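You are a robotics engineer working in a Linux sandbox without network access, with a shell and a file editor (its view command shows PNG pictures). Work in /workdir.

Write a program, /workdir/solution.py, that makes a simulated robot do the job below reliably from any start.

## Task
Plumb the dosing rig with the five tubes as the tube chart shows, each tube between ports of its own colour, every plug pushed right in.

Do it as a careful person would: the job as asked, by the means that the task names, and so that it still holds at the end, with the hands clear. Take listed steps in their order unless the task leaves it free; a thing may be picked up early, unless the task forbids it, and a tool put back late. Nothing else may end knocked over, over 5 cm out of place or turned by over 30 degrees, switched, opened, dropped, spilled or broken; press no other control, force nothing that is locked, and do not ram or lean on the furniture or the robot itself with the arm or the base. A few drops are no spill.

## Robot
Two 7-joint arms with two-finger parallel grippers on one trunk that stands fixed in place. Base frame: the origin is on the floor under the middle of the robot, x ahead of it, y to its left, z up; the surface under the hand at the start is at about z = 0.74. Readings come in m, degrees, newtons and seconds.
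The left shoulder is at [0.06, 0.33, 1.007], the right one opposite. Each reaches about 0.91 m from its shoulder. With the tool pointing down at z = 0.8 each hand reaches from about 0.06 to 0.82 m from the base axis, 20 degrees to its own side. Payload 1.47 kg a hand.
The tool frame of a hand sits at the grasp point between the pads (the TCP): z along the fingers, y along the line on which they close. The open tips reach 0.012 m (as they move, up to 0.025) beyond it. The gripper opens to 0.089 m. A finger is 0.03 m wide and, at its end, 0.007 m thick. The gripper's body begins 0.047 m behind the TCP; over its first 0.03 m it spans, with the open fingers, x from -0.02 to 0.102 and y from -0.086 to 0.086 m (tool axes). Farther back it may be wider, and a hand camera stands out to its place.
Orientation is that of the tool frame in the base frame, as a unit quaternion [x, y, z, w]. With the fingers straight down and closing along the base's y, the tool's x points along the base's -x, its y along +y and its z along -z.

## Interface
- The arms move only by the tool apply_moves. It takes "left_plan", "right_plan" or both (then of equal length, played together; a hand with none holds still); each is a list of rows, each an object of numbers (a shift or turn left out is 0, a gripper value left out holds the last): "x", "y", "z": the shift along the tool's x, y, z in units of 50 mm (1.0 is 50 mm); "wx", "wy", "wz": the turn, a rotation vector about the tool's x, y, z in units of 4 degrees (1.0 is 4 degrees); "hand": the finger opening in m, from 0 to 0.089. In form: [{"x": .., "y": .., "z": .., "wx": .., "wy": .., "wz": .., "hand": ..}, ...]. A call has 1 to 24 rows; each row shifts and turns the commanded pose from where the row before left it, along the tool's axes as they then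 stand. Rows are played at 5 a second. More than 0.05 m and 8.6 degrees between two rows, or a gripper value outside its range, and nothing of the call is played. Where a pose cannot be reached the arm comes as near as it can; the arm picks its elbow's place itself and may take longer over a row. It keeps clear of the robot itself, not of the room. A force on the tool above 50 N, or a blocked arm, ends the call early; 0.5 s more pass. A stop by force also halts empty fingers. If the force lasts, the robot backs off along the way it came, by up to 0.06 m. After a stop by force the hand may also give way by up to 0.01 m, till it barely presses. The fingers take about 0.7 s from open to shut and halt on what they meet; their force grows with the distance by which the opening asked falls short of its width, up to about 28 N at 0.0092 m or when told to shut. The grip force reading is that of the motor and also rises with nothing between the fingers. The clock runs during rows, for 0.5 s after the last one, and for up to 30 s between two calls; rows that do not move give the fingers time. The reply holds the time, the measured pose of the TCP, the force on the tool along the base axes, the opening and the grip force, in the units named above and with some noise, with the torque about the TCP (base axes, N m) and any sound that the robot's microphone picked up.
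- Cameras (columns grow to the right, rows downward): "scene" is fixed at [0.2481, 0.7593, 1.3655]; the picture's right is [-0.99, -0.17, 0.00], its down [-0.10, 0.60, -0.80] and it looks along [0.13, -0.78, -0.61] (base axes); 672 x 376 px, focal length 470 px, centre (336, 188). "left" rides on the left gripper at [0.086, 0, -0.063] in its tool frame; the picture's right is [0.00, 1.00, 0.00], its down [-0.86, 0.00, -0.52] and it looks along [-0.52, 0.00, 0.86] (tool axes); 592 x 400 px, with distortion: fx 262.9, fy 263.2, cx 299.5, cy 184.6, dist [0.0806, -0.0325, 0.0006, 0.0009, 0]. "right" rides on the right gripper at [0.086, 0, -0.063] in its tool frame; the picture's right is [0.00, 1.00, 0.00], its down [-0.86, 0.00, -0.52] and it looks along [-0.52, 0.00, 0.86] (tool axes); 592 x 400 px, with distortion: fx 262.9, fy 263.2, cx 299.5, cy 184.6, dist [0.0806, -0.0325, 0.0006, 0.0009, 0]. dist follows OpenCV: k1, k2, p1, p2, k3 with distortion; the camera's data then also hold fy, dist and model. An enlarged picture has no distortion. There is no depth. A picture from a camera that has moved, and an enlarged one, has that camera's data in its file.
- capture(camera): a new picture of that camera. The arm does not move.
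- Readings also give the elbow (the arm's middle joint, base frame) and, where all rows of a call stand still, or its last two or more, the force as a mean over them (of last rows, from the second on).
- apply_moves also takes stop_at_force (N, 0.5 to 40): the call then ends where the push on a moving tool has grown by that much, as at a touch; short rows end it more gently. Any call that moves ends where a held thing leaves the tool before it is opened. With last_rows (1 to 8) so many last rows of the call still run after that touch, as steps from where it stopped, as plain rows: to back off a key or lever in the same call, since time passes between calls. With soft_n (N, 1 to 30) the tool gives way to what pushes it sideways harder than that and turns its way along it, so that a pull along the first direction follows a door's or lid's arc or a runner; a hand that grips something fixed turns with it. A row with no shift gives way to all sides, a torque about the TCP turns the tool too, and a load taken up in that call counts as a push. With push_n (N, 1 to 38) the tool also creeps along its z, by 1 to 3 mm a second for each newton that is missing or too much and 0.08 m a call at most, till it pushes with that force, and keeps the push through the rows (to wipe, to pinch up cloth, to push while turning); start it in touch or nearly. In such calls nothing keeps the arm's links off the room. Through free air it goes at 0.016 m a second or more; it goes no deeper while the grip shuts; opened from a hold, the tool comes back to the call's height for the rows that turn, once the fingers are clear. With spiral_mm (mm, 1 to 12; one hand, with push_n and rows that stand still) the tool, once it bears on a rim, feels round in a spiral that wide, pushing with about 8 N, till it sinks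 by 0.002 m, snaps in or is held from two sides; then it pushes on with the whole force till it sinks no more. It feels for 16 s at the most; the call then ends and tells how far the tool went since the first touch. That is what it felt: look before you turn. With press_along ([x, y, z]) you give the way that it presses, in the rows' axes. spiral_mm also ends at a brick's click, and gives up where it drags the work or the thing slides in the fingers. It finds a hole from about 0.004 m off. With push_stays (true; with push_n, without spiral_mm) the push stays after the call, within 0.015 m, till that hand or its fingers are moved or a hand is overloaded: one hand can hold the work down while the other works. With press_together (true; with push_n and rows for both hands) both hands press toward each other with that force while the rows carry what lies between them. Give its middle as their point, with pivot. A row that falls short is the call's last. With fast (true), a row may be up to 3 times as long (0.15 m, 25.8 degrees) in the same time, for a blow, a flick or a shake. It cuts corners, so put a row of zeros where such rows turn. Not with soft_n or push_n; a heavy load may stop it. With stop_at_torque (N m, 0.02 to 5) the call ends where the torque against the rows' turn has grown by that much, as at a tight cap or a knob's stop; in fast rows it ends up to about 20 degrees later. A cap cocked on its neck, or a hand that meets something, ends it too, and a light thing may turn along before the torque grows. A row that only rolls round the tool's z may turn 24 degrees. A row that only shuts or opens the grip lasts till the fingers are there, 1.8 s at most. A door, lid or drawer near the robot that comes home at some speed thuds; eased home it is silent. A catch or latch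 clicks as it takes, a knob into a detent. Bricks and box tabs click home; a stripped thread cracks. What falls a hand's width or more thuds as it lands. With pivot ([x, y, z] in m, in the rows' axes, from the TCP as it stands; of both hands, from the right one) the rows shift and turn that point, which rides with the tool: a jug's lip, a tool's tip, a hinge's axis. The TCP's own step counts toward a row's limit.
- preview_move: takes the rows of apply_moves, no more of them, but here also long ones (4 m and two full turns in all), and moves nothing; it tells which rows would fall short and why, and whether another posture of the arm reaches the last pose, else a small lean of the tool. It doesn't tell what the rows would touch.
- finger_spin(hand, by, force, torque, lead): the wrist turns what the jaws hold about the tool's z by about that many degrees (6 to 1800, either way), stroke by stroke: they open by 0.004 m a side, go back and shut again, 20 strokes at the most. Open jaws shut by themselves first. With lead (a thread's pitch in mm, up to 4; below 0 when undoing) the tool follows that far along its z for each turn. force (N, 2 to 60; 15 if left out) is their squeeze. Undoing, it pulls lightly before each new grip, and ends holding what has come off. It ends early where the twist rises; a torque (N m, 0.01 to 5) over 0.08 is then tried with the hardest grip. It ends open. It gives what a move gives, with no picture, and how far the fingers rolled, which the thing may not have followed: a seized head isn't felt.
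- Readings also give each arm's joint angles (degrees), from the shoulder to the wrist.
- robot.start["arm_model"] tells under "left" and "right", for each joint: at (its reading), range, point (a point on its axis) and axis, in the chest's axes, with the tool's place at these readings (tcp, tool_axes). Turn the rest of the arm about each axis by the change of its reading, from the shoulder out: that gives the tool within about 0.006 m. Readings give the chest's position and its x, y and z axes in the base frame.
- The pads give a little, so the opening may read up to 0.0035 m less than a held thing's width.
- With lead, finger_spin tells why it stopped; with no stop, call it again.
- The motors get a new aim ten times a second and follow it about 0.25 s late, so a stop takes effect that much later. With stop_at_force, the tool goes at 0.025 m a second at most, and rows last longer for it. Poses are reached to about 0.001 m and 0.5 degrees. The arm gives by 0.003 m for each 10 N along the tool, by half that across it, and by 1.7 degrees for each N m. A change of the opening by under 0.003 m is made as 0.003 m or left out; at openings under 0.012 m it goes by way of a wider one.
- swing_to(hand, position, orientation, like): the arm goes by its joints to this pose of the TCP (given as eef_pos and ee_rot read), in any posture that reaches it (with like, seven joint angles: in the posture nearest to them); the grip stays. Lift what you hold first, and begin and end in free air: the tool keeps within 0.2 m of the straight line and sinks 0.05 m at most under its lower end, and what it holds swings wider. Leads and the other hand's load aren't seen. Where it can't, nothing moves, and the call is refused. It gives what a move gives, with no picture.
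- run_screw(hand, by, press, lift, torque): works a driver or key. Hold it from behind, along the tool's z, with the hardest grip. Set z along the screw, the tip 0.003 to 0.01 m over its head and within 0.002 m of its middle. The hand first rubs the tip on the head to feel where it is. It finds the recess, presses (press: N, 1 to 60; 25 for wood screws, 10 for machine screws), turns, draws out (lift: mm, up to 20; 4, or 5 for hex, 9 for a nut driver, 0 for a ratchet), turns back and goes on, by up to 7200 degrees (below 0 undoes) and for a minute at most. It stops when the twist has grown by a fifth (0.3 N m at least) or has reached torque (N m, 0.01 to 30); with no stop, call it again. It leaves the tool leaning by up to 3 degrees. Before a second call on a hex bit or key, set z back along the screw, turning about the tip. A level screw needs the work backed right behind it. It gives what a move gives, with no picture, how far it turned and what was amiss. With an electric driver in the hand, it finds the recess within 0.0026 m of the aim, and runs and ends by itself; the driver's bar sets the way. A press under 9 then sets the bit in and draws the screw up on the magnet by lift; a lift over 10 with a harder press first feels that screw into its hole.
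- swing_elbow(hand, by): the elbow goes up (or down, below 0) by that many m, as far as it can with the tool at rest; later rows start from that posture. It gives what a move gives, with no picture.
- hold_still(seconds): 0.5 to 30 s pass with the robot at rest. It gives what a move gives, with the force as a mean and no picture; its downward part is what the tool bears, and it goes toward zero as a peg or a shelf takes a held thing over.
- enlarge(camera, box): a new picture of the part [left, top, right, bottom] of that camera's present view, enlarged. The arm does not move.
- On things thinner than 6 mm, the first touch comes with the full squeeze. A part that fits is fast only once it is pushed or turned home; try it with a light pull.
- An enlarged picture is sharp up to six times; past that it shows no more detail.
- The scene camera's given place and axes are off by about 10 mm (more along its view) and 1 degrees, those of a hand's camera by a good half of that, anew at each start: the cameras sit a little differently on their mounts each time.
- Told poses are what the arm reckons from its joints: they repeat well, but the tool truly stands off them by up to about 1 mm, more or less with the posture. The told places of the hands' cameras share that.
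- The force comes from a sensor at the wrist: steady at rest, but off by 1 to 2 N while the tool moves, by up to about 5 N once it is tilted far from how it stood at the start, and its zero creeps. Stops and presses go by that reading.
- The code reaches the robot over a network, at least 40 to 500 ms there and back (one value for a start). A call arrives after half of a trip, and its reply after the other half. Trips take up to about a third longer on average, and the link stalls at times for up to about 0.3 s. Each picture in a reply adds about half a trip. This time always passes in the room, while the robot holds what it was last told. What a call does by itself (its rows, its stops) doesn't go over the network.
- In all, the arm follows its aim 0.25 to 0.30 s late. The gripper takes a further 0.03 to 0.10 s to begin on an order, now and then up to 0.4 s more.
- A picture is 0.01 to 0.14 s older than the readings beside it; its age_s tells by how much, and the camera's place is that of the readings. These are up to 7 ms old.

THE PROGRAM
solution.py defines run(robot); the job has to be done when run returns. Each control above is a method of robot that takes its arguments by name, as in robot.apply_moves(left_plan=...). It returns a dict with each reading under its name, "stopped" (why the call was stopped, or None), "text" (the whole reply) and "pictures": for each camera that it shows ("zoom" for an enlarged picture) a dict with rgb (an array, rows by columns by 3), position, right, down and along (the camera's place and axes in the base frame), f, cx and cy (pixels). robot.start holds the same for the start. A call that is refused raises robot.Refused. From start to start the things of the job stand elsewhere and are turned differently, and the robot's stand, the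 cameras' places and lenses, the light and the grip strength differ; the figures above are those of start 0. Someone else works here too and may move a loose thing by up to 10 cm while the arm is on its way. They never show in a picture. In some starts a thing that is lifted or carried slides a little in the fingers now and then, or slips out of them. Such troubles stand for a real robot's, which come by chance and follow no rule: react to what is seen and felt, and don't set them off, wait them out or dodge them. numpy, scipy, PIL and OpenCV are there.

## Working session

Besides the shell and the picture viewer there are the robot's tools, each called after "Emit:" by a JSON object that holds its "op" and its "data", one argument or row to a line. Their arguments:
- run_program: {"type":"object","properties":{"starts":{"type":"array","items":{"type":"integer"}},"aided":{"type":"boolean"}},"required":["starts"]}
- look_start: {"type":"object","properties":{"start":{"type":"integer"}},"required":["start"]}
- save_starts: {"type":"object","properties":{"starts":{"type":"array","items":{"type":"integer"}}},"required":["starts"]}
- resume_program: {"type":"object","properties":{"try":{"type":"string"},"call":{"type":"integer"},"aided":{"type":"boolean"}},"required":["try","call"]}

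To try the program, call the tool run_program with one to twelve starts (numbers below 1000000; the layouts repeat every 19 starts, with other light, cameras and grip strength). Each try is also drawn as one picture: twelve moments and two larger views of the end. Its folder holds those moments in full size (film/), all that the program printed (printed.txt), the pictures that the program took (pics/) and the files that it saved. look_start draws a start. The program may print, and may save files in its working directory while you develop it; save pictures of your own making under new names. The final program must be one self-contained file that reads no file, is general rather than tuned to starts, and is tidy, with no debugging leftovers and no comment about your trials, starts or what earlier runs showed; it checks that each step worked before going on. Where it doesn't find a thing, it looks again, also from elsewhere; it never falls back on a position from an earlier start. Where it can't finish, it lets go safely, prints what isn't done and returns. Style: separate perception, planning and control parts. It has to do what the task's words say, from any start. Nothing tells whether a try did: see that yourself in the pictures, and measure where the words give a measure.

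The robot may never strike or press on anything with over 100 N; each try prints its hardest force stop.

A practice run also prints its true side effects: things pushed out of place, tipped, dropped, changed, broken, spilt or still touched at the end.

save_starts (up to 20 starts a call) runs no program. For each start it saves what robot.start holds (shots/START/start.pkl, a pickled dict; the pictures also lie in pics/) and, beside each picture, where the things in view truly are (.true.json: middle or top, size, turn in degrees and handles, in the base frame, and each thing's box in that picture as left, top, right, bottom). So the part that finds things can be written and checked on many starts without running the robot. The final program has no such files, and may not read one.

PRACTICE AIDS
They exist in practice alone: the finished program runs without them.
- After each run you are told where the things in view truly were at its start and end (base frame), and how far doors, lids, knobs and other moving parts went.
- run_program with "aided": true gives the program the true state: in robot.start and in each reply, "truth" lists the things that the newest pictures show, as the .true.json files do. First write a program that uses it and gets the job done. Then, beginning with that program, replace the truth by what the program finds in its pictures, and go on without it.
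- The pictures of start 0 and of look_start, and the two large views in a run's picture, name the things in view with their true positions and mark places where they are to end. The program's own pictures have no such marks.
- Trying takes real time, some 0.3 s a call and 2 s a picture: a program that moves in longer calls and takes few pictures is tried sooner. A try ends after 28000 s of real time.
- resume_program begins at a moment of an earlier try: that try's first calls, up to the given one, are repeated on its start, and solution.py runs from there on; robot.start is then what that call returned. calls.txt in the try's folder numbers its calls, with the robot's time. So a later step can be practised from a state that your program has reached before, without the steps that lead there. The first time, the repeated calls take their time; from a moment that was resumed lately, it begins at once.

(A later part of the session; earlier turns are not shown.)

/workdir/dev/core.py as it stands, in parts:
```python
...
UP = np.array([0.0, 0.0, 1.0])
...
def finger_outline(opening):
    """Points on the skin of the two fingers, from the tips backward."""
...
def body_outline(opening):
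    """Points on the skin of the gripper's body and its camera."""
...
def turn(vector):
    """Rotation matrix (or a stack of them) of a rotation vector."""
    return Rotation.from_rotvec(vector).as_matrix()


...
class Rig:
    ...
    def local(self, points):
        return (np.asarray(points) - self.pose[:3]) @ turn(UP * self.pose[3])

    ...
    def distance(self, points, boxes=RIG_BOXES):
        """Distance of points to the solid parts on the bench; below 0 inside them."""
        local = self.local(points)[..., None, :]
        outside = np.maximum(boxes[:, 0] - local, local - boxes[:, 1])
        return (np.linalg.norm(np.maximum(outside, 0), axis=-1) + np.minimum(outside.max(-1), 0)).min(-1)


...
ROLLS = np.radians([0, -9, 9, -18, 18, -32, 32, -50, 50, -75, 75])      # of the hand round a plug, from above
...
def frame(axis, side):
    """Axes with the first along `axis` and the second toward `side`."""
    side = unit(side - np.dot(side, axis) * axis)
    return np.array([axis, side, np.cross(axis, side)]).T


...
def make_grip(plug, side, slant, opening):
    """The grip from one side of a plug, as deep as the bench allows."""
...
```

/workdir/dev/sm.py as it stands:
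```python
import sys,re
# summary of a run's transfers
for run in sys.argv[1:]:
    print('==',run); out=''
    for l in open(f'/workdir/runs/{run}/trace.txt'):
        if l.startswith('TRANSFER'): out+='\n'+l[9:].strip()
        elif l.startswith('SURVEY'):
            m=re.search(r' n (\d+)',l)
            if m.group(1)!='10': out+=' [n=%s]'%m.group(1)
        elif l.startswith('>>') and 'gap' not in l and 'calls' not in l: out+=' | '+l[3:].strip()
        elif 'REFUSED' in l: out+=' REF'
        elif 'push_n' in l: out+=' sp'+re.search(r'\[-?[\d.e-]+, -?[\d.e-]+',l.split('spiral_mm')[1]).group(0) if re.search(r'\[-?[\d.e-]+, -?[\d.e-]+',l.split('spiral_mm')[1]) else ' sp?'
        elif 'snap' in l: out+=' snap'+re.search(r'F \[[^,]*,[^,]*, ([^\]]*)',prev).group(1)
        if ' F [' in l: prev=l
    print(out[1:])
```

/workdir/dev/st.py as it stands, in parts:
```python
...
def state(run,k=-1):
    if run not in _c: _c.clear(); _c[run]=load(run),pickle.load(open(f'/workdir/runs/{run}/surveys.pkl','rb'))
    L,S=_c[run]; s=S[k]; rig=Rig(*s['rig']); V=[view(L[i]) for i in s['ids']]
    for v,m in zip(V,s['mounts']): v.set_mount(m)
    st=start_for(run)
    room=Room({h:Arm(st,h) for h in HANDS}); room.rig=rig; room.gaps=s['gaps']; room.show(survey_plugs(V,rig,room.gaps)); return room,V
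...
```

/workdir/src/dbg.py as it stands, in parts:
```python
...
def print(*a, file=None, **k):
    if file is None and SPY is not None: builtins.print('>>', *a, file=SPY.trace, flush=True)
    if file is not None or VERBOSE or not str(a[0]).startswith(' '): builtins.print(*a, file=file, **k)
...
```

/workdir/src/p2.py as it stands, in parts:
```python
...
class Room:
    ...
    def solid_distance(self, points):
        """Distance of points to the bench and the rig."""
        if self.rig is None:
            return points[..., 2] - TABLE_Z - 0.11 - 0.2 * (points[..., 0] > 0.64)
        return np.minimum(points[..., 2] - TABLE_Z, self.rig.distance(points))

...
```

Emit:
{"op": "run_program", "data": {
  "starts": [29,33,37,22,27,30,31,32,34,36,52,56],
  "aided": true
}}

```text
start 29: the program ran to its end; ended at 1111 s after 600 calls; force stops 0; side effects: none; picture: runs/026_start29/film.png
truly, at the start (base frame, m): green tube middle [0.324, 0.116, 0.743]; green tube plug middle [0.314, 0.272, 0.747], turned -176.0 degrees; green tube plug middle [0.337, -0.041, 0.747], turned 5.0 degrees; blue tube middle [0.374, -0.032, 0.743]; blue tube plug middle [0.382, 0.124, 0.747], turned 172.0 degrees; blue tube plug middle [0.366, -0.189, 0.747], turned 3.0 degrees; green tube middle [0.403, 0.158, 0.743]; green tube plug middle [0.407, 0.315, 0.747], turned 178.0 degrees; green tube plug middle [0.402, 0.002, 0.747], turned 0.0 degrees; blue tube middle [0.452, 0.023, 0.743]; blue tube plug middle [0.435, 0.179, 0.747], turned -178.0 degrees; blue tube plug middle [0.47, -0.133, 0.747], turned 12.0 degrees; yellow tube middle [0.494, 0.186, 0.743]; yellow tube plug middle [0.517, 0.341, 0.747], turned 164.0 degrees; yellow tube plug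 middle [0.471, 0.031, 0.747], turned -4.0 degrees; tube chart middle [0.795, 0.08, 0.873], turned -89.0 degrees
truly, at the end (base frame, m): green tube middle [0.591, 0.031, 0.882]; green tube plug middle [0.578, 0.074, 0.806], turned 61.0 degrees; green tube plug middle [0.592, -0.025, 0.79], turned -146.0 degrees; blue tube middle [0.587, -0.029, 0.881]; blue tube plug middle [0.578, 0.032, 0.806], turned -29.0 degrees; blue tube plug middle [0.592, -0.065, 0.79], turned 120.0 degrees; green tube middle [0.581, 0.234, 0.891]; green tube plug middle [0.58, 0.304, 0.816], turned 33.0 degrees; green tube plug middle [0.578, 0.158, 0.806], turned -166.0 degrees; blue tube middle [0.585, 0.174, 0.895]; blue tube plug middle [0.58, 0.23, 0.816], turned 5.0 degrees; blue tube plug middle [0.578, 0.116, 0.806], turned -126.0 degrees; yellow tube middle [0.591, -0.129, 0.89]; yellow tube plug middle [0.592, -0.105, 0.79], turned 22.0 degrees; yellow tube plug middle [0.584, -0.195, 0.83], turned -164.0 degrees; hold-down frame middle [0.363, 0.54, 0.744], turned -89.0 degrees
setback: the green plug is not where it was seen
setback: the green plug is not where it was seen
all ten plugs are home
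calls 600 wall 1219 cpu 115

start 33: the program ran to its end; ended at 1030 s after 588 calls; force stops 0; side effects: none; picture: runs/026_start33/film.png
truly, at the start (base frame, m): green tube middle [0.282, 0.049, 0.743]; green tube plug middle [0.297, 0.205, 0.747], turned 174.0 degrees; green tube plug middle [0.27, -0.108, 0.747], turned -4.0 degrees; blue tube middle [0.272, -0.07, 0.75]; blue tube plug middle [0.33, 0.072, 0.747], turned -35.0 degrees; blue tube plug middle [0.265, -0.224, 0.747], turned -170.0 degrees; green tube middle [0.377, 0.099, 0.743]; green tube plug middle [0.397, 0.255, 0.747], turned 172.0 degrees; green tube plug middle [0.359, -0.057, 0.747], turned -6.0 degrees; blue tube middle [0.282, 0.004, 0.747]; blue tube plug middle [0.336, 0.15, 0.748], turned -21.0 degrees; blue tube plug middle [0.202, -0.12, 0.717], turned -142.0 degrees; yellow tube middle [0.446, 0.084, 0.743]; yellow tube plug middle [0.44, 0.241, 0.747], turned 175.0 degrees; yellow tube plug middle [0.453, -0.073, 0.747], turned 6.0 degrees; tube chart middle [0.748, 0.034, 0.873], turned -101.0 degrees
truly, at the end (base frame, m): green tube middle [0.528, 0.136, 0.89]; green tube plug middle [0.53, 0.205, 0.816], turned 90.0 degrees; green tube plug middle [0.528, 0.058, 0.806], turned -163.0 degrees; blue tube middle [0.537, -0.114, 0.882]; blue tube plug middle [0.528, -0.068, 0.806], turned 152.0 degrees; blue tube plug middle [0.542, -0.165, 0.79], turned 126.0 degrees; green tube middle [0.54, -0.082, 0.883]; green tube plug middle [0.528, -0.026, 0.806], turned -44.0 degrees; green tube plug middle [0.542, -0.125, 0.79], turned 179.0 degrees; blue tube middle [0.527, 0.069, 0.893]; blue tube plug middle [0.53, 0.13, 0.816], turned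 125.0 degrees; blue tube plug middle [0.528, 0.016, 0.806], turned 28.0 degrees; yellow tube middle [0.541, -0.23, 0.891]; yellow tube plug middle [0.534, -0.295, 0.83], turned 46.0 degrees; yellow tube plug middle [0.542, -0.204, 0.79], turned 166.0 degrees; pressure bar middle [0.33, -0.695, 0.754], turned -88.0 degrees
all ten plugs are home
calls 587 wall 1187 cpu 118

start 37: the program ran to its end; ended at 1044 s after 550 calls; force stops 0; side effects: none; picture: runs/026_start37/film.png
truly, at the start (base frame, m): green tube middle [0.387, -0.066, 0.746]; green tube plug middle [0.325, 0.079, 0.747], turned 19.0 degrees; green tube plug middle [0.451, -0.21, 0.748], turned -154.0 degrees; blue tube middle [0.337, -0.209, 0.743]; blue tube plug middle [0.333, -0.052, 0.747], turned 175.0 degrees; blue tube plug middle [0.341, -0.366, 0.747], turned 11.0 degrees; green tube middle [0.384, -0.022, 0.743]; green tube plug middle [0.395, 0.134, 0.747], turned -178.0 degrees; green tube plug middle [0.35, -0.175, 0.747], turned -17.0 degrees; blue tube middle [0.442, -0.177, 0.744]; blue tube plug middle [0.38, -0.035, 0.752], turned -155.0 degrees; blue tube plug middle [0.463, -0.33, 0.747], turned -2.0 degrees; yellow tube middle [0.472, 0.058, 0.743]; yellow tube plug middle [0.471, 0.215, 0.747], turned 170.0 degrees; yellow tube plug middle [0.474, -0.099, 0.747], turned 4.0 degrees; purple carpet specimen middle [0.41, 0.425, 0.745], turned -92.0 degrees
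truly, at the end (base frame, m): green tube middle [0.532, 0.129, 0.891]; green tube plug middle [0.53, 0.205, 0.816], turned -77.0 degrees; green tube plug middle [0.528, 0.058, 0.806], turned -118.0 degrees; blue tube middle [0.534, 0.064, 0.893]; blue tube plug middle [0.53, 0.13, 0.816], turned -19.0 degrees; blue tube plug middle [0.528, 0.016, 0.806], turned 156.0 degrees; green tube middle [0.54, -0.07, 0.882]; green tube plug middle [0.528, -0.026, 0.806], turned 40.0 degrees; green tube plug middle [0.542, -0.125, 0.79], turned -157.0 degrees; blue tube middle [0.535, -0.128, 0.881]; blue tube plug middle [0.528, -0.068, 0.806], turned -15.0 degrees; blue tube plug middle [0.542, -0.165, 0.79], turned 117.0 degrees; yellow tube middle [0.542, -0.229, 0.889]; yellow tube plug middle [0.534, -0.295, 0.83], turned 13.0 degrees; yellow tube plug middle [0.542, -0.204, 0.79], turned -140.0 degrees; pressure bar middle [0.33, -0.695, 0.754], turned -88.0 degrees
all ten plugs are home
calls 550 wall 1196 cpu 89

start 22: the program ran to its end; ended at 1142 s after 601 calls; force stops 0; side effects: none; picture: runs/026_start22/film.png
truly, at the start (base frame, m): green tube middle [0.387, 0.109, 0.743]; green tube plug middle [0.379, 0.266, 0.747], turned -177.0 degrees; green tube plug middle [0.397, -0.048, 0.747], turned 4.0 degrees; blue tube middle [0.415, -0.008, 0.743]; blue tube plug middle [0.433, 0.148, 0.747], turned 169.0 degrees; blue tube plug middle [0.398, -0.164, 0.747], turned 0.0 degrees; green tube middle [0.469, 0.178, 0.743]; green tube plug middle [0.49, 0.334, 0.747], turned 172.0 degrees; green tube plug middle [0.451, 0.022, 0.747], turned -6.0 degrees; blue tube middle [0.522, -0.156, 0.743]; blue tube plug middle [0.516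, 0.0, 0.747], turned 179.0 degrees; blue tube plug middle [0.528, -0.313, 0.747], turned 8.0 degrees; yellow tube middle [0.551, 0.155, 0.743]; yellow tube plug middle [0.552, 0.312, 0.747], turned 173.0 degrees; yellow tube plug middle [0.549, -0.002, 0.747], turned 4.0 degrees; purple carpet specimen middle [0.51, 0.475, 0.745], turned -92.0 degrees
truly, at the end (base frame, m): green tube middle [0.64, -0.018, 0.882]; green tube plug middle [0.627, 0.024, 0.806], turned 70.0 degrees; green tube plug middle [0.642, -0.075, 0.79], turned -149.0 degrees; blue tube middle [0.635, 0.125, 0.894]; blue tube plug middle [0.63, 0.18, 0.816], turned 29.0 degrees; blue tube plug middle [0.628, 0.066, 0.806], turned -143.0 degrees; green tube middle [0.632, 0.176, 0.89]; green tube plug middle [0.63, 0.255, 0.816], turned -26.0 degrees; green tube plug middle [0.628, 0.108, 0.806], turned 105.0 degrees; blue tube middle [0.644, -0.063, 0.882]; blue tube plug middle [0.628, -0.018, 0.806], turned 36.0 degrees; blue tube plug middle [0.642, -0.115, 0.79], turned -144.0 degrees; yellow tube middle [0.642, -0.18, 0.89]; yellow tube plug middle [0.642, -0.155, 0.79], turned 32.0 degrees; yellow tube plug middle [0.634, -0.245, 0.83], turned -178.0 degrees
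press [9]
all ten plugs are home
calls 601 wall 1186 cpu 90

start 27: the program ran to its end; ended at 847 s after 468 calls; force stops 0; side effects: none; picture: runs/026_start27/film.png
truly, at the start (base frame, m): green tube middle [0.279, 0.133, 0.743]; green tube plug middle [0.291, 0.29, 0.747], turned 174.0 degrees; green tube plug middle [0.267, -0.023, 0.747], turned -3.0 degrees; blue tube middle [0.372, -0.01, 0.743]; blue tube plug middle [0.296, 0.127, 0.747], turned 32.0 degrees; blue tube plug middle [0.436, -0.153, 0.747], turned -159.0 degrees; green tube middle [0.359, 0.036, 0.748]; green tube plug middle [0.409, 0.185, 0.748], turned -21.0 degrees; green tube plug middle [0.298, -0.108, 0.748], turned 159.0 degrees; blue tube middle [0.394, -0.113, 0.745]; blue tube plug middle [0.416, 0.041, 0.747], turned 169.0 degrees; blue tube plug middle [0.392, -0.27, 0.747], turned 1.0 degrees; yellow tube middle [0.453, 0.119, 0.743]; yellow tube plug middle [0.464, 0.276, 0.747], turned 168.0 degrees; yellow tube plug middle [0.442, -0.037, 0.747], turned 1.0 degrees; tube chart middle [0.783, -0.084, 0.873], turned -91.0 degrees
truly, at the end (base frame, m): green tube middle [0.53, 0.177, 0.891]; green tube plug middle [0.53, 0.255, 0.816], turned -41.0 degrees; green tube plug middle [0.528, 0.108, 0.806], turned 158.0 degrees; blue tube middle [0.54, -0.064, 0.882]; blue tube plug middle [0.528, -0.018, 0.806], turned 82.0 degrees; blue tube plug middle [0.542, -0.115, 0.79], turned -153.0 degrees; green tube middle [0.537, -0.027, 0.881]; green tube plug middle [0.528, 0.024, 0.806], turned 172.0 degrees; green tube plug middle [0.542, -0.075, 0.79], turned 99.0 degrees; blue tube middle [0.535, 0.122, 0.895]; blue tube plug middle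 [0.53, 0.18, 0.816], turned -32.0 degrees; blue tube plug middle [0.528, 0.066, 0.806], turned -96.0 degrees; yellow tube middle [0.538, -0.152, 0.86]; yellow tube plug middle [0.496, -0.069, 0.761], turned -7.0 degrees; yellow tube plug middle [0.534, -0.245, 0.83], turned -179.0 degrees; pressure bar middle [0.33, -0.645, 0.754], turned -88.0 degrees
not done: mixer OUT has no plug
calls 468 wall 1005 cpu 91

start 30: the program ran to its end; ended at 946 s after 547 calls; force stops 0; side effects: none; picture: runs/026_start30/film.png
truly, at the start (base frame, m): green tube middle [0.395, 0.121, 0.743]; green tube plug middle [0.413, 0.277, 0.747], turned 173.0 degrees; green tube plug middle [0.379, -0.035, 0.747], turned -6.0 degrees; blue tube middle [0.401, 0.027, 0.743]; blue tube plug middle [0.414, 0.184, 0.747], turned 170.0 degrees; blue tube plug middle [0.388, -0.129, 0.747], turned 2.0 degrees; green tube middle [0.452, 0.112, 0.743]; green tube plug middle [0.45, 0.269, 0.747], turned -180.0 degrees; green tube plug middle [0.455, -0.045, 0.747], turned 2.0 degrees; blue tube middle [0.515, 0.007, 0.743]; blue tube plug middle [0.486, 0.161, 0.747], turned -173.0 degrees; blue tube plug middle [0.544, -0.147, 0.747], turned 15.0 degrees; yellow tube middle [0.536, 0.195, 0.743]; yellow tube plug middle [0.514, 0.351, 0.747], turned -179.0 degrees; yellow tube plug middle [0.558, 0.04, 0.747], turned 12.0 degrees; red carpet specimen middle [0.505, -0.43, 0.757], turned -88.0 degrees
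truly, at the end (base frame, m): green tube middle [0.63, 0.229, 0.891]; green tube plug middle [0.63, 0.305, 0.816], turned -16.0 degrees; green tube plug middle [0.628, 0.158, 0.806], turned 136.0 degrees; blue tube middle [0.632, 0.175, 0.894]; blue tube plug middle [0.63, 0.23, 0.816], turned 51.0 degrees; blue tube plug middle [0.628, 0.116, 0.806], turned -169.0 degrees; green tube middle [0.637, 0.018, 0.882]; green tube plug middle [0.628, 0.074, 0.806], turned -31.0 degrees; green tube plug middle [0.642, -0.025, 0.79], turned 134.0 degrees; blue tube middle [0.639, -0.028, 0.881]; blue tube plug middle [0.628, 0.032, 0.806], turned -28.0 degrees; blue tube plug middle [0.642, -0.065, 0.79], turned 121.0 degrees; yellow tube middle [0.641, -0.129, 0.89]; yellow tube plug middle [0.642, -0.105, 0.79], turned 23.0 degrees; yellow tube plug middle [0.634, -0.195, 0.83], turned -156.0 degrees
all ten plugs are home
calls 547 wall 1102 cpu 87

start 31: the program ran to its end; ended at 1179 s after 554 calls; force stops 0; side effects: none; picture: runs/026_start31/film.png
truly, at the start (base frame, m): green tube middle [0.239, 0.269, 0.743]; green tube plug middle [0.251, 0.426, 0.747], turned 176.0 degrees; blue tube middle [0.312, -0.059, 0.743]; blue tube plug middle [0.282, 0.095, 0.747], turned -163.0 degrees; blue tube plug middle [0.318, -0.215, 0.747], turned -2.0 degrees; green tube middle [0.343, 0.163, 0.743]; green tube plug middle [0.348, 0.32, 0.747], turned 177.0 degrees; green tube plug middle [0.335, 0.006, 0.747], turned -5.0 degrees; blue tube middle [0.357, 0.068, 0.743]; blue tube plug middle [0.36, 0.225, 0.747], turned 174.0 degrees; blue tube plug middle [0.354, -0.089, 0.747], turned 6.0 degrees; yellow tube middle [0.39, 0.205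, 0.743]; yellow tube plug middle [0.383, 0.362, 0.747], turned 176.0 degrees; yellow tube plug middle [0.398, 0.048, 0.747], turned 7.0 degrees; purple carpet specimen middle [0.36, 0.575, 0.745], turned -92.0 degrees; hold-down frame middle [0.263, 0.59, 0.744], turned -89.0 degrees
truly, at the end (base frame, m): green tube middle [0.486, 0.286, 0.89]; green tube plug middle [0.48, 0.355, 0.816], turned -4.0 degrees; green tube plug middle [0.478, 0.208, 0.806], turned -136.0 degrees; blue tube middle [0.482, 0.215, 0.894]; blue tube plug middle [0.48, 0.28, 0.816], turned -45.0 degrees; blue tube plug middle [0.478, 0.166, 0.806], turned 177.0 degrees; green tube middle [0.489, 0.068, 0.882]; green tube plug middle [0.478, 0.124, 0.806], turned -14.0 degrees; green tube plug middle [0.491, 0.025, 0.79], turned 122.0 degrees; blue tube middle [0.494, 0.039, 0.881]; blue tube plug middle [0.478, 0.082, 0.806], turned 88.0 degrees; blue tube plug middle [0.492, -0.015, 0.79], turned -146.0 degrees; yellow tube middle [0.498, -0.102, 0.892]; yellow tube plug middle [0.492, -0.055, 0.79], turned -14.0 degrees; yellow tube plug middle [0.483, -0.145, 0.83], turned 52.0 degrees; hold-down frame middle [0.263, 0.59, 0.744], turned -89.0 degrees
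setback: the fingers did not get down beside the yellow plug
all ten plugs are home
calls 552 wall 1260 cpu 123

start 32: the program ran to its end; ended at 1166 s after 601 calls; force stops 0; side effects: none; picture: runs/026_start32/film.png
truly, at the start (base frame, m): green tube middle [0.318, 0.018, 0.743]; green tube plug middle [0.313, 0.175, 0.747], turned -179.0 degrees; green tube plug middle [0.324, -0.138, 0.747], turned 3.0 degrees; blue tube middle [0.379, 0.036, 0.743]; blue tube plug middle [0.359, 0.192, 0.747], turned -177.0 degrees; blue tube plug middle [0.399, -0.119, 0.747], turned 14.0 degrees; green tube middle [0.428, 0.143, 0.743]; green tube plug middle [0.45, 0.298, 0.747], turned 172.0 degrees; green tube plug middle [0.408, -0.013, 0.747], turned -7.0 degrees; blue tube middle [0.513, 0.068, 0.743]; blue tube plug middle [0.52, 0.225, 0.747], turned 173.0 degrees; blue tube plug middle [0.505, -0.089, 0.747], turned 7.0 degrees; yellow tube middle [0.507, 0.167, 0.745]; yellow tube plug middle [0.492, 0.323, 0.747], turned -177.0 degrees; yellow tube plug middle [0.533, 0.012, 0.748], turned -4.0 degrees; red carpet specimen middle [0.455, -0.43, 0.757], turned -88.0 degrees
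truly, at the end (base frame, m): green tube middle [0.583, 0.236, 0.89]; green tube plug middle [0.58, 0.305, 0.816], turned 54.0 degrees; green tube plug middle [0.578, 0.158, 0.806], turned -147.0 degrees; blue tube middle [0.591, -0.015, 0.882]; blue tube plug middle [0.578, 0.032, 0.806], turned 71.0 degrees; blue tube plug middle [0.592, -0.065, 0.79], turned -152.0 degrees; green tube middle [0.591, 0.017, 0.882]; green tube plug middle [0.578, 0.074, 0.806], turned -36.0 degrees; green tube plug middle [0.592, -0.025, 0.79], turned 152.0 degrees; blue tube middle [0.583, 0.173, 0.895]; blue tube plug middle [0.58, 0.23, 0.816], turned 22.0 degrees; blue tube plug middle [0.578, 0.116, 0.806], turned -171.0 degrees; yellow tube middle [0.598, -0.149, 0.892]; yellow tube plug middle [0.592, -0.105, 0.79], turned -17.0 degrees; yellow tube plug middle [0.584, -0.195, 0.83], turned 64.0 degrees; hold-down frame middle [0.363, 0.54, 0.744], turned -89.0 degrees
setback: the fingers did not get down beside the green plug
all ten plugs are home
calls 600 wall 1252 cpu 111

start 34: the program ran to its end; ended at 986 s after 481 calls; force stops 0; side effects: none; picture: runs/026_start34/film.png
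truly, at the start (base frame, m): green tube middle [0.306, 0.008, 0.743]; green tube plug middle [0.34, 0.162, 0.747], turned 165.0 degrees; green tube plug middle [0.277, -0.146, 0.747], turned -11.0 degrees; blue tube middle [0.432, -0.003, 0.743]; blue tube plug middle [0.421, 0.153, 0.747], turned 177.0 degrees; blue tube plug middle [0.443, -0.16, 0.747], turned 8.0 degrees; green tube middle [0.389, 0.099, 0.743]; green tube plug middle [0.405, 0.255, 0.747], turned 173.0 degrees; green tube plug middle [0.374, -0.057, 0.747], turned -4.0 degrees; blue tube middle [0.352, -0.075, 0.743]; blue tube plug middle [0.357, 0.082, 0.747], turned 175.0 degrees; blue tube plug middle [0.364, -0.231, 0.747], turned 7.0 degrees; yellow tube middle [0.447, 0.083, 0.745]; yellow tube plug middle [0.461, 0.239, 0.747], turned -5.0 degrees; yellow tube plug middle [0.42, -0.072, 0.748], turned -177.0 degrees; tube chart middle [0.75, 0.036, 0.873], turned -79.0 degrees
truly, at the end (base frame, m): green tube middle [0.54, -0.033, 0.882]; green tube plug middle [0.528, 0.024, 0.806], turned -43.0 degrees; green tube plug middle [0.542, -0.075, 0.79], turned 152.0 degrees; blue tube middle [0.532, 0.124, 0.895]; blue tube plug middle [0.529, 0.18, 0.816], turned 43.0 degrees; blue tube plug middle [0.528, 0.066, 0.806], turned -165.0 degrees; green tube middle [0.534, 0.187, 0.89]; green tube plug middle [0.53, 0.255, 0.816], turned 18.0 degrees; green tube plug middle [0.528, 0.108, 0.806], turned -137.0 degrees; blue tube middle [0.541, -0.065, 0.883]; blue tube plug middle [0.528, -0.017, 0.806], turned 52.0 degrees; blue tube plug middle [0.542, -0.115, 0.791], turned -158.0 degrees; yellow tube middle [0.536, -0.153, 0.859]; yellow tube plug middle [0.488, -0.077, 0.76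], turned -3.0 degrees; yellow tube plug middle [0.534, -0.245, 0.83], turned -177.0 degrees; pressure bar middle [0.33, -0.645, 0.754], turned -88.0 degrees
not done: mixer OUT has no plug
calls 481 wall 1097 cpu 84

start 36: the program ran to its end; ended at 1173 s after 600 calls; force stops 0; side effects: none; picture: runs/026_start36/film.png
truly, at the start (base frame, m): green tube middle [0.262, 0.039, 0.743]; green tube plug middle [0.278, 0.195, 0.747], turned 174.0 degrees; green tube plug middle [0.248, -0.117, 0.747], turned -5.0 degrees; blue tube middle [0.281, -0.09, 0.743]; blue tube plug middle [0.291, 0.066, 0.747], turned 172.0 degrees; blue tube plug middle [0.272, -0.247, 0.747], turned 2.0 degrees; green tube middle [0.333, 0.118, 0.743]; green tube plug middle [0.367, 0.271, 0.747], turned 167.0 degrees; green tube plug middle [0.301, -0.036, 0.747], turned -11.0 degrees; blue tube middle [0.367, -0.042, 0.744]; blue tube plug middle [0.393, 0.112, 0.747], turned -17.0 degrees; blue tube plug middle [0.366, -0.198, 0.747], turned -175.0 degrees; yellow tube middle [0.402, 0.112, 0.743]; yellow tube plug middle [0.432, 0.266, 0.747], turned 169.0 degrees; yellow tube plug middle [0.374, -0.042, 0.747], turned -10.0 degrees; tube chart middle [0.697, -0.178, 0.873], turned -95.0 degrees
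truly, at the end (base frame, m): green tube middle [0.485, 0.135, 0.89]; green tube plug middle [0.48, 0.205, 0.816], turned 56.0 degrees; green tube plug middle [0.478, 0.058, 0.806], turned -160.0 degrees; blue tube middle [0.488, -0.127, 0.882]; blue tube plug middle [0.492, -0.165, 0.79], turned 171.0 degrees; green tube middle [0.489, -0.084, 0.882]; green tube plug middle [0.478, -0.026, 0.806], turned -14.0 degrees; green tube plug middle [0.492, -0.125, 0.79], turned 129.0 degrees; blue tube middle [0.489, 0.078, 0.893]; blue tube plug middle [0.48, 0.13, 0.816], turned 104.0 degrees; blue tube plug middle [0.478, 0.016, 0.806], turned -174.0 degrees; yellow tube middle [0.488, -0.228, 0.89]; yellow tube plug middle [0.492, -0.205, 0.79], turned 6.0 degrees; yellow tube plug middle [0.484, -0.295, 0.831], turned -133.0 degrees; pressure bar middle [0.28, -0.695, 0.754], turned -88.0 degrees; hold-down frame middle [0.263, 0.44, 0.744], turned -89.0 degrees
setback: the plug slipped out of the fingers
setback: the green plug does not show between the fingers
all ten plugs are home
calls 600 wall 1294 cpu 132

start 52: the program ran to its end; ended at 1267 s after 587 calls; force stops 0; side effects: none; picture: runs/026_start52/film.png
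truly, at the start (base frame, m): green tube middle [0.282, 0.049, 0.743]; green tube plug middle [0.297, 0.205, 0.747], turned 174.0 degrees; green tube plug middle [0.27, -0.108, 0.747], turned -4.0 degrees; blue tube middle [0.272, -0.07, 0.75]; blue tube plug middle [0.33, 0.072, 0.747], turned -35.0 degrees; blue tube plug middle [0.265, -0.224, 0.747], turned -170.0 degrees; green tube middle [0.377, 0.099, 0.743]; green tube plug middle [0.397, 0.255, 0.747], turned 172.0 degrees; green tube plug middle [0.359, -0.057, 0.747], turned -6.0 degrees; blue tube middle [0.282, 0.004, 0.747]; blue tube plug middle [0.336, 0.15, 0.748], turned -21.0 degrees; blue tube plug middle [0.202, -0.12, 0.717], turned -142.0 degrees; yellow tube middle [0.446, 0.084, 0.743]; yellow tube plug middle [0.44, 0.241, 0.747], turned 175.0 degrees; yellow tube plug middle [0.453, -0.073, 0.747], turned 6.0 degrees; purple carpet specimen middle [0.41, 0.425, 0.745], turned -92.0 degrees
truly, at the end (base frame, m): green tube middle [0.53, 0.136, 0.89]; green tube plug middle [0.529, 0.205, 0.816], turned 80.0 degrees; green tube plug middle [0.528, 0.058, 0.806], turned -165.0 degrees; blue tube middle [0.536, -0.114, 0.881]; blue tube plug middle [0.528, -0.068, 0.806], turned 152.0 degrees; blue tube plug middle [0.542, -0.165, 0.79], turned 117.0 degrees; green tube middle [0.538, -0.082, 0.883]; green tube plug middle [0.528, -0.026, 0.806], turned -40.0 degrees; green tube plug middle [0.542, -0.125, 0.79], turned 158.0 degrees; blue tube middle [0.528, 0.067, 0.893]; blue tube plug middle [0.53, 0.13, 0.816], turned 85.0 degrees; blue tube plug middle [0.528, 0.016, 0.806], turned 67.0 degrees; yellow tube middle [0.538, -0.23, 0.89]; yellow tube plug middle [0.534, -0.295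, 0.83], turned 46.0 degrees; yellow tube plug middle [0.542, -0.205, 0.79], turned -157.0 degrees; pressure bar middle [0.33, -0.695, 0.754], turned -88.0 degrees
all ten plugs are home
calls 585 wall 1332 cpu 121

start 56: the program ran to its end; ended at 1171 s after 585 calls; force stops 0; side effects: none; picture: runs/026_start56/film.png
truly, at the start (base frame, m): green tube middle [0.387, -0.066, 0.746]; green tube plug middle [0.325, 0.079, 0.747], turned 19.0 degrees; green tube plug middle [0.451, -0.21, 0.748], turned -154.0 degrees; blue tube middle [0.337, -0.209, 0.743]; blue tube plug middle [0.333, -0.052, 0.747], turned 175.0 degrees; blue tube plug middle [0.341, -0.366, 0.747], turned 11.0 degrees; green tube middle [0.384, -0.022, 0.743]; green tube plug middle [0.395, 0.134, 0.747], turned -178.0 degrees; green tube plug middle [0.35, -0.175, 0.747], turned -17.0 degrees; blue tube middle [0.442, -0.177, 0.744]; blue tube plug middle [0.38, -0.035, 0.752], turned -155.0 degrees; blue tube plug middle [0.463, -0.33, 0.747], turned -2.0 degrees; yellow tube middle [0.472, 0.058, 0.743]; yellow tube plug middle [0.471, 0.215, 0.747], turned 170.0 degrees; yellow tube plug middle [0.474, -0.099, 0.747], turned 4.0 degrees; purple carpet specimen middle [0.41, 0.425, 0.745], turned -92.0 degrees
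truly, at the end (base frame, m): green tube middle [0.531, 0.136, 0.891]; green tube plug middle [0.53, 0.205, 0.816], turned -14.0 degrees; green tube plug middle [0.528, 0.058, 0.806], turned -81.0 degrees; blue tube middle [0.534, 0.064, 0.893]; blue tube plug middle [0.53, 0.13, 0.816], turned -10.0 degrees; blue tube plug middle [0.528, 0.016, 0.806], turned 152.0 degrees; green tube middle [0.539, -0.07, 0.882]; green tube plug middle [0.528, -0.026, 0.806], turned 65.0 degrees; green tube plug middle [0.542, -0.125, 0.79], turned -156.0 degrees; blue tube middle [0.53, -0.128, 0.881]; blue tube plug middle [0.528, -0.068, 0.806], turned -16.0 degrees; blue tube plug middle [0.542, -0.165, 0.79], turned 93.0 degrees; yellow tube middle [0.537, -0.229, 0.89]; yellow tube plug middle [0.534, -0.295, 0.83], turned 54.0 degrees; yellow tube plug middle [0.542, -0.205, 0.79], turned -172.0 degrees; pressure bar middle [0.33, -0.695, 0.754], turned -88.0 degrees
all ten plugs are home
calls 584 wall 1298 cpu 103
```

```bash
cd /workdir/dev && python3 sm.py 026_start27 026_start34 | cut -c1-200 | grep -e "==" -e " y "; python3 st.py 026_start34 026_start27; tail -25 ../runs/026_start27/trace.txt | cut -c1-160 | grep -v "fit m" | head -20
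```

```text
== 026_start27
l y [-0.09 -0.08  0.01] dip -6 -> 9 cost 6.1 grip 1.1 sl 84 d4.6 o25 az 0 (2, 3) sp[-0.0007, -0.0003 snap22.1 | not done: mixer OUT has no plug
== 026_start34
l y [-0.11 -0.11  0.01] dip -4 -> 9 cost 5.4 grip 0.3 sl 84 d4.5 o34 az 0 (2, 3) sp[-0.0008, 0.0 snap18.7 | not done: mixer OUT has no plug
026_start34 [0.5275 0.0448 0.74   0.0028]
   yell [-0.039 -0.123  0.023] [-0.6   0.22 -0.77] m0.52 -> 9 0.35
  move -20.0 y [-0.04 -0.12  0.02] 8 grips 0 
026_start27 [0.527  0.0453 0.74   0.0034]
   yell [-0.032 -0.114  0.024] [-0.52  0.32 -0.79] m0.56 -> 9 0.23
  move -20.0 y [-0.03 -0.11  0.02] 8 grips 0 
457 swing l t 821.5 w981+1.0 [0.4528, -0.2454, 1.131] q [69, 25, 5, 90, -98, 70, 115] F [0.2, 0.0, -0.9] o 0.0255  
458 swing l t 824.2 w982+1.7 [0.4404, 0.1348, 1.0376] q [26, -20, 4, 130, -7, 58, 33] F [0.2, 0.0, -1.0] o 0.0255  
459 apply l t 825.4 w984+0.6 [0.4403, 0.1346, 1.0374] q [26, -20, 4, 130, -7, 58, 33] F [0.1, 0.0, -0.8] o 0.0887  
460 capture {'camera': 'left'} view 89
461 swing l t 830.1 w985+2.7 [0.3941, 0.1768, 1.0207] q [32, -10, -17, 118, 14, 86, -148] F [0.0, 0.0, -0.5] o 0.0887  
462 capture {'camera': 'left'} view 90
463 swing l t 833.6 w989+2.1 [0.0598, 0.6494, 1.0384] q [-84, -5, -6, 110, 0, 105, -143] F [0.1, -0.1, -0.8] o 0.0887  
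464 swing r t 836.7 w991+2.4 [0.3916, -0.1654, 1.0197] q [26, -10, -10, 118, 15, 86, -147] F [-0.6, 0.0, 0.0] o 0.0887  
465 capture {'camera': 'right'} view 91
466 swing r t 841.3 w995+3.1 [0.4391, -0.1249, 1.0368] q [26, -19, 6, 129, -7, 58, 35] F [-0.6, 0.0, -0.2] o 0.0887  
467 capture {'camera': 'right'} view 92
SURVEY 9 [89, 90, 91, 92] n 10 in [0, 1, 2, 3, 4, 5, 6, 7, 9]
      gree [ 0.014 -0.12   0.052] [-0. -0. -1.] m1.00 err [ 1. -0.  1.] port 6 -> 1 0.55
      gree [-0.    -0.021  0.068] [-0. -0. -1.] m1.00 err [ 1. -0.  1.] port 4 -> 0 0.55
      gree [0.002 0.21  0.078] [-0. -0. -1.] m1.00 err [ 2. -0.  1.] port 0 -> 3 0.40
      gree [0.    0.063 0.068] [-0. -0. -1.] m1.00 err [ 1. -0.  1.] port 2 -> 2 0.40
      blue [0.    0.021 0.069] [-0. -0. -1.] m1.00 err [ 1. -0.  0.] port 3 -> 5 0.24
      blue [0.002 0.135 0.079] [-0. -0. -1.] m1.00 err [ 1. -0.  0.] port 1 -> 4 0.24
      blue [ 0.014 -0.16   0.053] [-0. -0. -1.] m1.00 err [ 0. -0.  0.] port 7 -> 7 0.23
      blue [-0.    -0.063  0.068] [-0. -0. -1.] m1.00 err [ 1. -0.  1.] port 5 -> 6 0.23
```

View /workdir/dev/v.png

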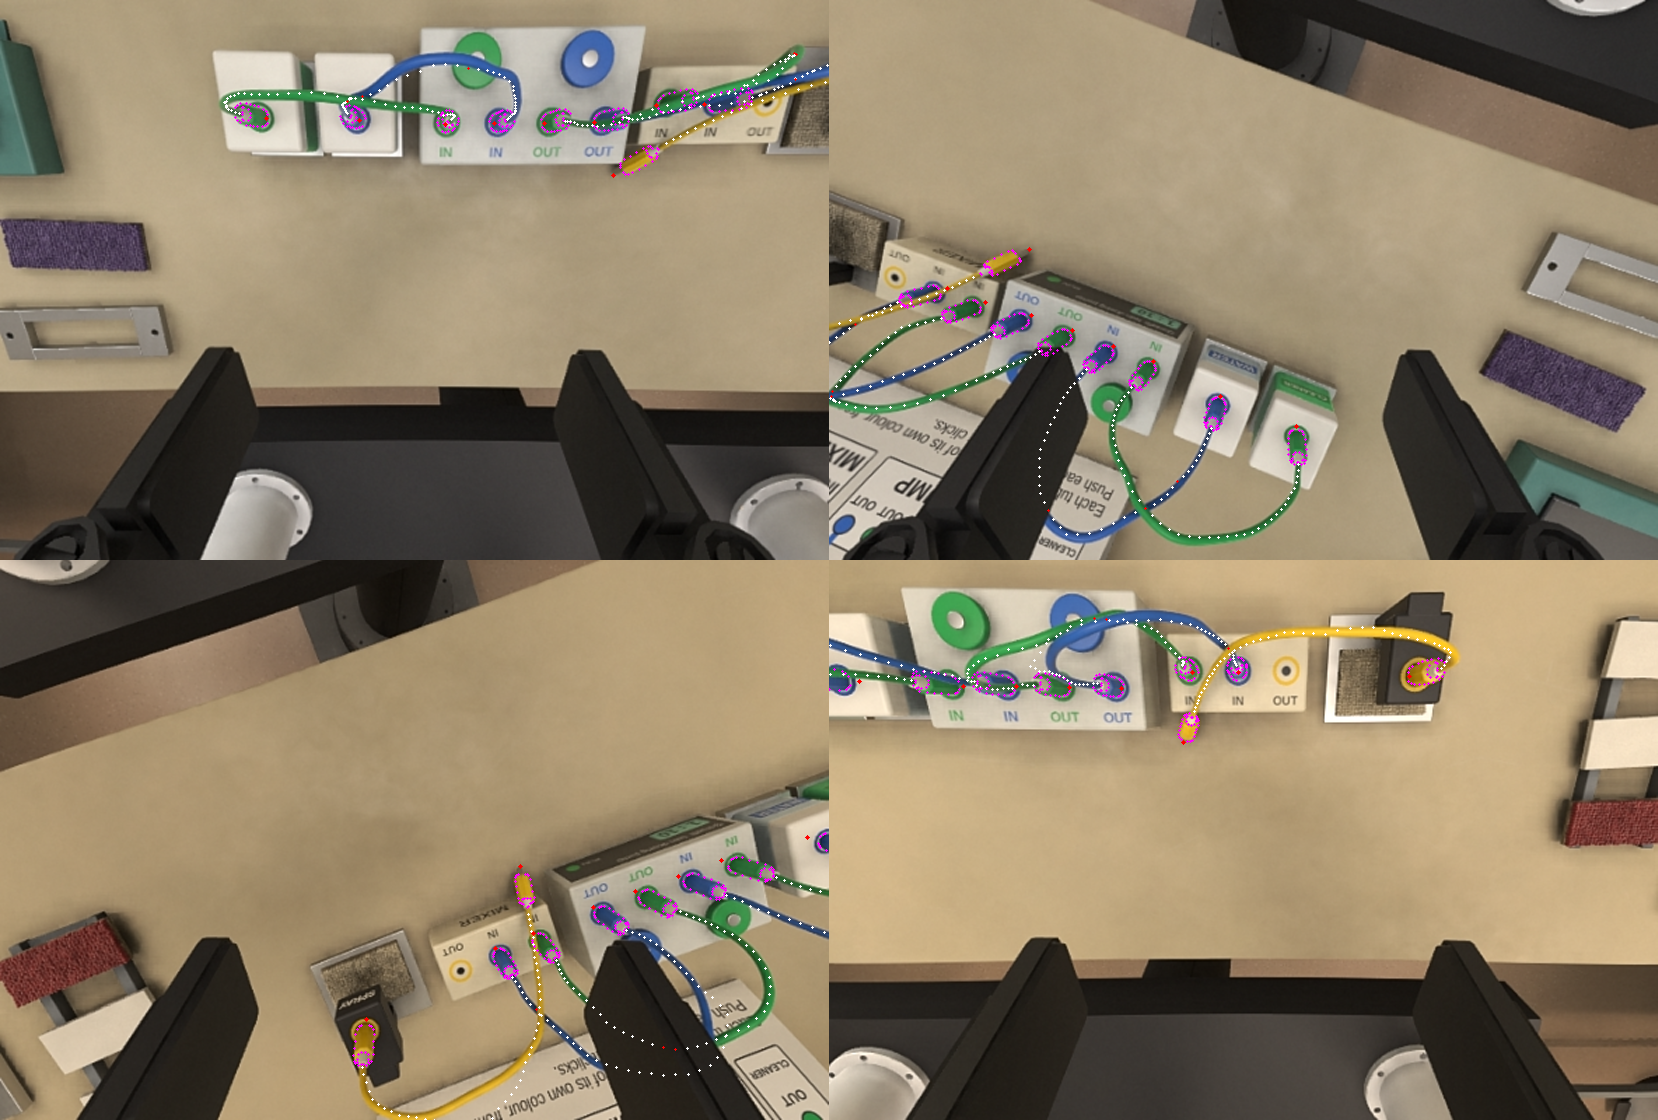

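```bash
cd /workdir/dev && cat > t55.py <<'E'
import re,glob,sys,collections
rows=collections.defaultdict(list)
for f in sorted(glob.glob('/workdir/runs/02[56]*/trace.txt')):
    T=[l for l in open(f) if l.startswith('TRANSFER')]
    P=[re.match(r'TRANSFER (\w) (\w) \[([^\]]*)\] dip (-?\d+) -> (\w+) cost ([\d.]+) grip ([\d.]+).* az (-?\d+) ?(.*)',l).groups() for l in T]
    for a,b in zip(P,P[1:]):
        if a[1]==b[1] and int(a[3])<12 and int(b[3])>12 and a[4]!=b[4]:
            rows[a[4],a[0],a[8]].append('%s:%s(%s)'%(f.split('start')[1][:2],b[2].split()[0],b[6]))
for k in sorted(rows): print(k,' '.join(rows[k]))
E
python3 t55.py; for r in 026_start27 026_start34; do python3 sm.py $r | cut -c1-70; done
```

```text
('0', 'l', '(0, 0)') 22:-0.11(0.0) 30:-0.08(0.0)
('0', 'l', '(0, 1)') 19:-0.1(0.0) 21:-0.1(0.0) 23:-0.09(0.0)
('0', 'l', '(1, 1)') 27:-0.08(0.5)
('0', 'r', '(0, 1)') 26:-0.1(1.9)
('0', 'r', '(1, 0)') 20:-0.1(5.3)
('0', 'r', '(1, 3)') 37:-0.06(0.4)
('1', 'l', '(0, 1)') 52:-0.08(1.2)
('1', 'l', '(1, 1)') 31:-0.07(0.0)
('1', 'l', '(2, 0)') 19:-0.08(0.0)
('1', 'r', '(0, 0)') 33:-0.09(1.0) 35:-0.12(0.1) 37:-0.08(0.2) 37:-0.08(0.2) 56:-0.07(0.0)
('1', 'r', '(0, 1)') 33:-0.1(0.2)
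('2', 'l', '(0, 0)') 28:-0.09(0.2)
('2', 'l', '(1, 1)') 31:-0.09(1.0) 36:-0.08(0.0)
('2', 'r', '(0, 1)') 33:-0.12(0.2) 35:-0.11(0.0) 32:-0.12(0.1) 33:-0.15(0.0) 52:-0.12(0.0) 56:-0.11(0.0)
('3', 'l', '(0, 0)') 20:-0.06(1.0) 23:-0.13(1.0) 24:-0.11(1.2) 25:-0.11(0.0) 26:-0.09(0.0) 28:-0.1(0.3) 29:-0.11(0.0) 22:-0.12(0.0) 27:-0.12(4.5) 29:-0.11(0.0) 36:-0.12(1.1)
('3', 'r', '(0, 1)') 30:-0.11(0.7) 32:-0.1(5.0) 34:-0.1(0.4)
('4', 'l', '(0, 0)') 25:-0.09(0.6)
('4', 'l', '(0, 1)') 21:-0.1(0.0) 26:-0.1(0.0) 36:-0.11(0.0)
('4', 'r', '(0, 0)') 19:-0.13(1.3) 20:-0.14(0.1) 24:-0.13(0.0) 33:-0.04(2.2) 30:-0.11(0.0) 32:-0.08(5.2) 33:-0.06(0.0) 34:-0.14(0.0) 52:-0.13(0.0)
('4', 'r', '(0, 1)') 28:-0.1(0.0)
('4', 'r', '(1, 3)') 31:-0.07(0.0)
('5', 'l', '(0, 1)') 37:-0.11(0.0) 56:-0.12(0.0)
('5', 'r', '(0, 0)') 19:-0.13(0.0) 21:-0.11(0.0) 23:-0.11(0.0) 24:-0.13(0.0) 25:-0.1(0.3) 26:-0.12(0.0) 28:-0.11(0.0) 35:-0.13(0.3) 29:-0.1(0.0) 30:-0.09(0.0)
('5', 'r', '(2, 1)') 36:-0.06(0.0)
('6', 'l', '(0, 0)') 29:-0.11(0.0) 37:-0.12(1.6) 27:-0.11(0.0) 29:-0.12(0.0) 37:-0.12(1.2) 56:-0.12(2.0)
('6', 'l', '(0, 1)') 23:-0.11(0.0) 35:-0.11(0.0) 22:-0.14(0.0)
('7', 'l', '(0, 0)') 31:-0.12(0.1) 32:-0.1(0.0)
('7', 'l', '(0, 1)') 27:-0.13(0.0) 34:-0.12(0.0)
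('7', 'l', '(0, 2)') 33:-0.12(0.0) 52:-0.11(0.0)
('7', 'l', '(1, 3)') 20:-0.09(0.0)
('7', 'r', '(0, 0)') 22:-0.1(0.1)
('8', 'l', '(0, 1)') 31:-0.1(0.0) 32:-0.09(0.0)
('9', 'l', '(0, 1)') 28:-0.09(0.2) 29:-0.09(0.0) 29:-0.09(0.0) 30:-0.08(0.0)
('9', 'l', '(1, 1)') 22:-0.07(0.0)
('9', 'r', '(0, 0)') 24:-0.09(0.0) 25:-0.11(0.2)
('9', 'r', '(0, 1)') 19:-0.08(0.0) 20:-0.13(0.0) 36:-0.1(0.0)
('9', 'r', '(1, 1)') 26:-0.08(0.0)
('9', 'r', '(2, 1)') 33:-0.09(0.0) 35:-0.08(0.0) 33:-0.06(0.3) 52:-0.08(0.0) 56:-0.08(0.0)
('9', 'r', '(2, 2)') 21:-0.09(0.0) 23:-0.09(0.2)
('9', 'r', '(4, 1)') 37:-0.06(0.4)
== 026_start27
l b [-0.14 -0.31  0.01] dip -4 -> 3 cost 1.6 grip 0.2 sl 84 d6.7 o34 a
r b [-0.12  0.14  0.02] dip 37 -> 1 cost 4.8 grip 4.5 sl 89 d7.3 o34 a
l g [-0.22 -0.15  0.01] dip 0 -> 6 cost 2.2 grip 0.5 sl 80 d3.8 o34 az
r g [-0.11  0.05  0.02] dip 32 -> 4 cost 0.5 grip 0.0 sl 84 d8.6 o34 a
l b [-0.09 -0.2   0.01] dip -2 -> 7 cost 2.3 grip 0.6 sl 80 d3.3 o34 a
r b [-0.13  0.02  0.02] dip 31 -> 5 cost 0.7 grip 0.0 sl 84 d8.6 o34 a
l g [-0.24  0.24  0.01] dip -3 -> 0 cost 5.6 grip 0.4 sl 84 d4.1 o34 a
r g [-0.08  0.02  0.02] dip 40 -> 2 cost 1.0 grip 0.5 sl 84 d8.6 o34 a
l y [-0.09 -0.08  0.01] dip -6 -> 9 cost 6.1 grip 1.1 sl 84 d4.6 o25 a
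== 026_start34
r g [-0.19  0.11  0.01] dip 0 -> 4 cost 2.0 grip 0.3 sl 84 d4.7 o34 az
l g [-0.14 -0.18  0.02] dip 31 -> 6 cost 0.5 grip 0.0 sl 80 d9.6 o34 a
l b [-0.16 -0.27  0.01] dip -5 -> 7 cost 2.5 grip 0.7 sl 80 d3.1 o34 a
r b [-0.12  0.02  0.02] dip 29 -> 5 cost 0.7 grip 0.0 sl 84 d8.6 o34 a
l g [-0.15 -0.1   0.01] dip -1 -> 2 cost 2.0 grip 0.3 sl 84 d4.5 o34 a
r g [-0.11  0.26  0.02] dip 11 -> 0 cost 0.5 grip 0.2 sl 84 d8.6 o34 a
r b [-0.09 -0.2   0.01] dip -1 -> 3 cost 2.4 grip 0.3 sl 84 d4.4 o34 a
r b [-0.1   0.21  0.01] dip 29 -> 1 cost 0.7 grip 0.4 sl 84 d4.5 o34 a
l y [-0.11 -0.11  0.01] dip -4 -> 9 cost 5.4 grip 0.3 sl 84 d4.5 o34 a
```

```bash
cd /workdir/dev && cat mkstates.py; cat > t56.py <<'E'
from st import *
for run in ('026_start27','026_start34'):
    room,V=state(run); plug=[p for p in room.plugs if p.port is None][0]; print(run,room.rig.local(plug.centre),plug.axis)
    upper=frame(plug.axis,UP)[:,1]
    for roll in np.degrees(ROLLS):
        out=[]
        for sl in (70,80,89):
            g=make_grip(plug,turn(plug.axis*np.radians(roll))@upper,np.radians(sl),0.025)
            f=g.position+finger_outline(0.025)@g.axes.T; b=g.position+body_outline(0.025)@g.axes.T
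            out.append('d%.0f f%.0f b%.0f'%(g.depth*1e3,room.rig.distance(f).min()*1e3,room.solid_distance(b).min()*1e3))
        print('%4d'%round(roll),out)
E
python3 t56.py
```

```text
from st import *
# cache of surveyed rooms: (run,k) -> plugs, for planner tests
out={}
for run in sorted(os.listdir('/workdir/runs')):
    if not run.startswith(tuple(sys.argv[2:])): continue
    S=pickle.load(open(f'/workdir/runs/{run}/surveys.pkl','rb'))
    for k in range(len(S)):
        if len(S[k]['gaps'])==10: continue
        room,V=state(run,k); out[run,k]=(room.rig,room.gaps,room.plugs)
pickle.dump(out,open(sys.argv[1],'wb')); print(len(out))
026_start27 [-0.0319 -0.1142  0.0238] [-0.5168  0.3181 -0.7948]
   0 ['d12 f-12 b16', 'd10 f-8 b14', 'd7 f-5 b15']
  -9 ['d12 f-11 b25', 'd10 f-7 b26', 'd7 f-3 b27']
   9 ['d12 f-13 b9', 'd10 f-10 b1', 'd7 f-7 b6']
 -18 ['d12 f-9 b36', 'd10 f-5 b37', 'd7 f-2 b38']
  18 ['d12 f-15 b2', 'd10 f-11 b-6', 'd7 f-9 b-6']
 -32 ['d12 f-9 b44', 'd10 f-5 b38', 'd7 f-1 b30']
  32 ['d12 f-17 b-9', 'd10 f-20 b-18', 'd7 f-20 b-24']
 -50 ['d12 f-13 b25', 'd10 f-10 b22', 'd7 f-6 b12']
  50 ['d12 f-24 b-26', 'd10 f-27 b-27', 'd7 f-28 b-27']
 -75 ['d12 f-16 b-6', 'd10 f-14 b-4', 'd-9 f0 b-12']
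  75 ['d12 f-16 b-27', 'd10 f-18 b-27', 'd-9 f-26 b-28']
026_start34 [-0.0392 -0.1225  0.0227] [-0.6036  0.2201 -0.7663]
   0 ['d12 f-9 b27', 'd10 f-6 b28', 'd7 f-3 b32']
  -9 ['d12 f-7 b36', 'd10 f-4 b39', 'd7 f-1 b43']
   9 ['d12 f-10 b16', 'd10 f-7 b17', 'd7 f-4 b20']
 -18 ['d12 f-5 b43', 'd10 f-2 b47', 'd7 f1 b42']
  18 ['d12 f-10 b3', 'd10 f-8 b6', 'd7 f-6 b8']
 -32 ['d12 f-5 b37', 'd10 f-2 b38', 'd7 f2 b30']
  32 ['d12 f-10 b-10', 'd10 f-10 b-7', 'd7 f-9 b-10']
 -50 ['d12 f-9 b14', 'd10 f-6 b20', 'd7 f-3 b11']
  50 ['d12 f-24 b-27', 'd10 f-23 b-24', 'd7 f-23 b-25']
 -75 ['d12 f-10 b-12', 'd10 f-9 b-7', 'd-20 f8 b-13']
  75 ['d12 f-14 b-26', 'd10 f-13 b-28', 'd-20 f-26 b-28']
```

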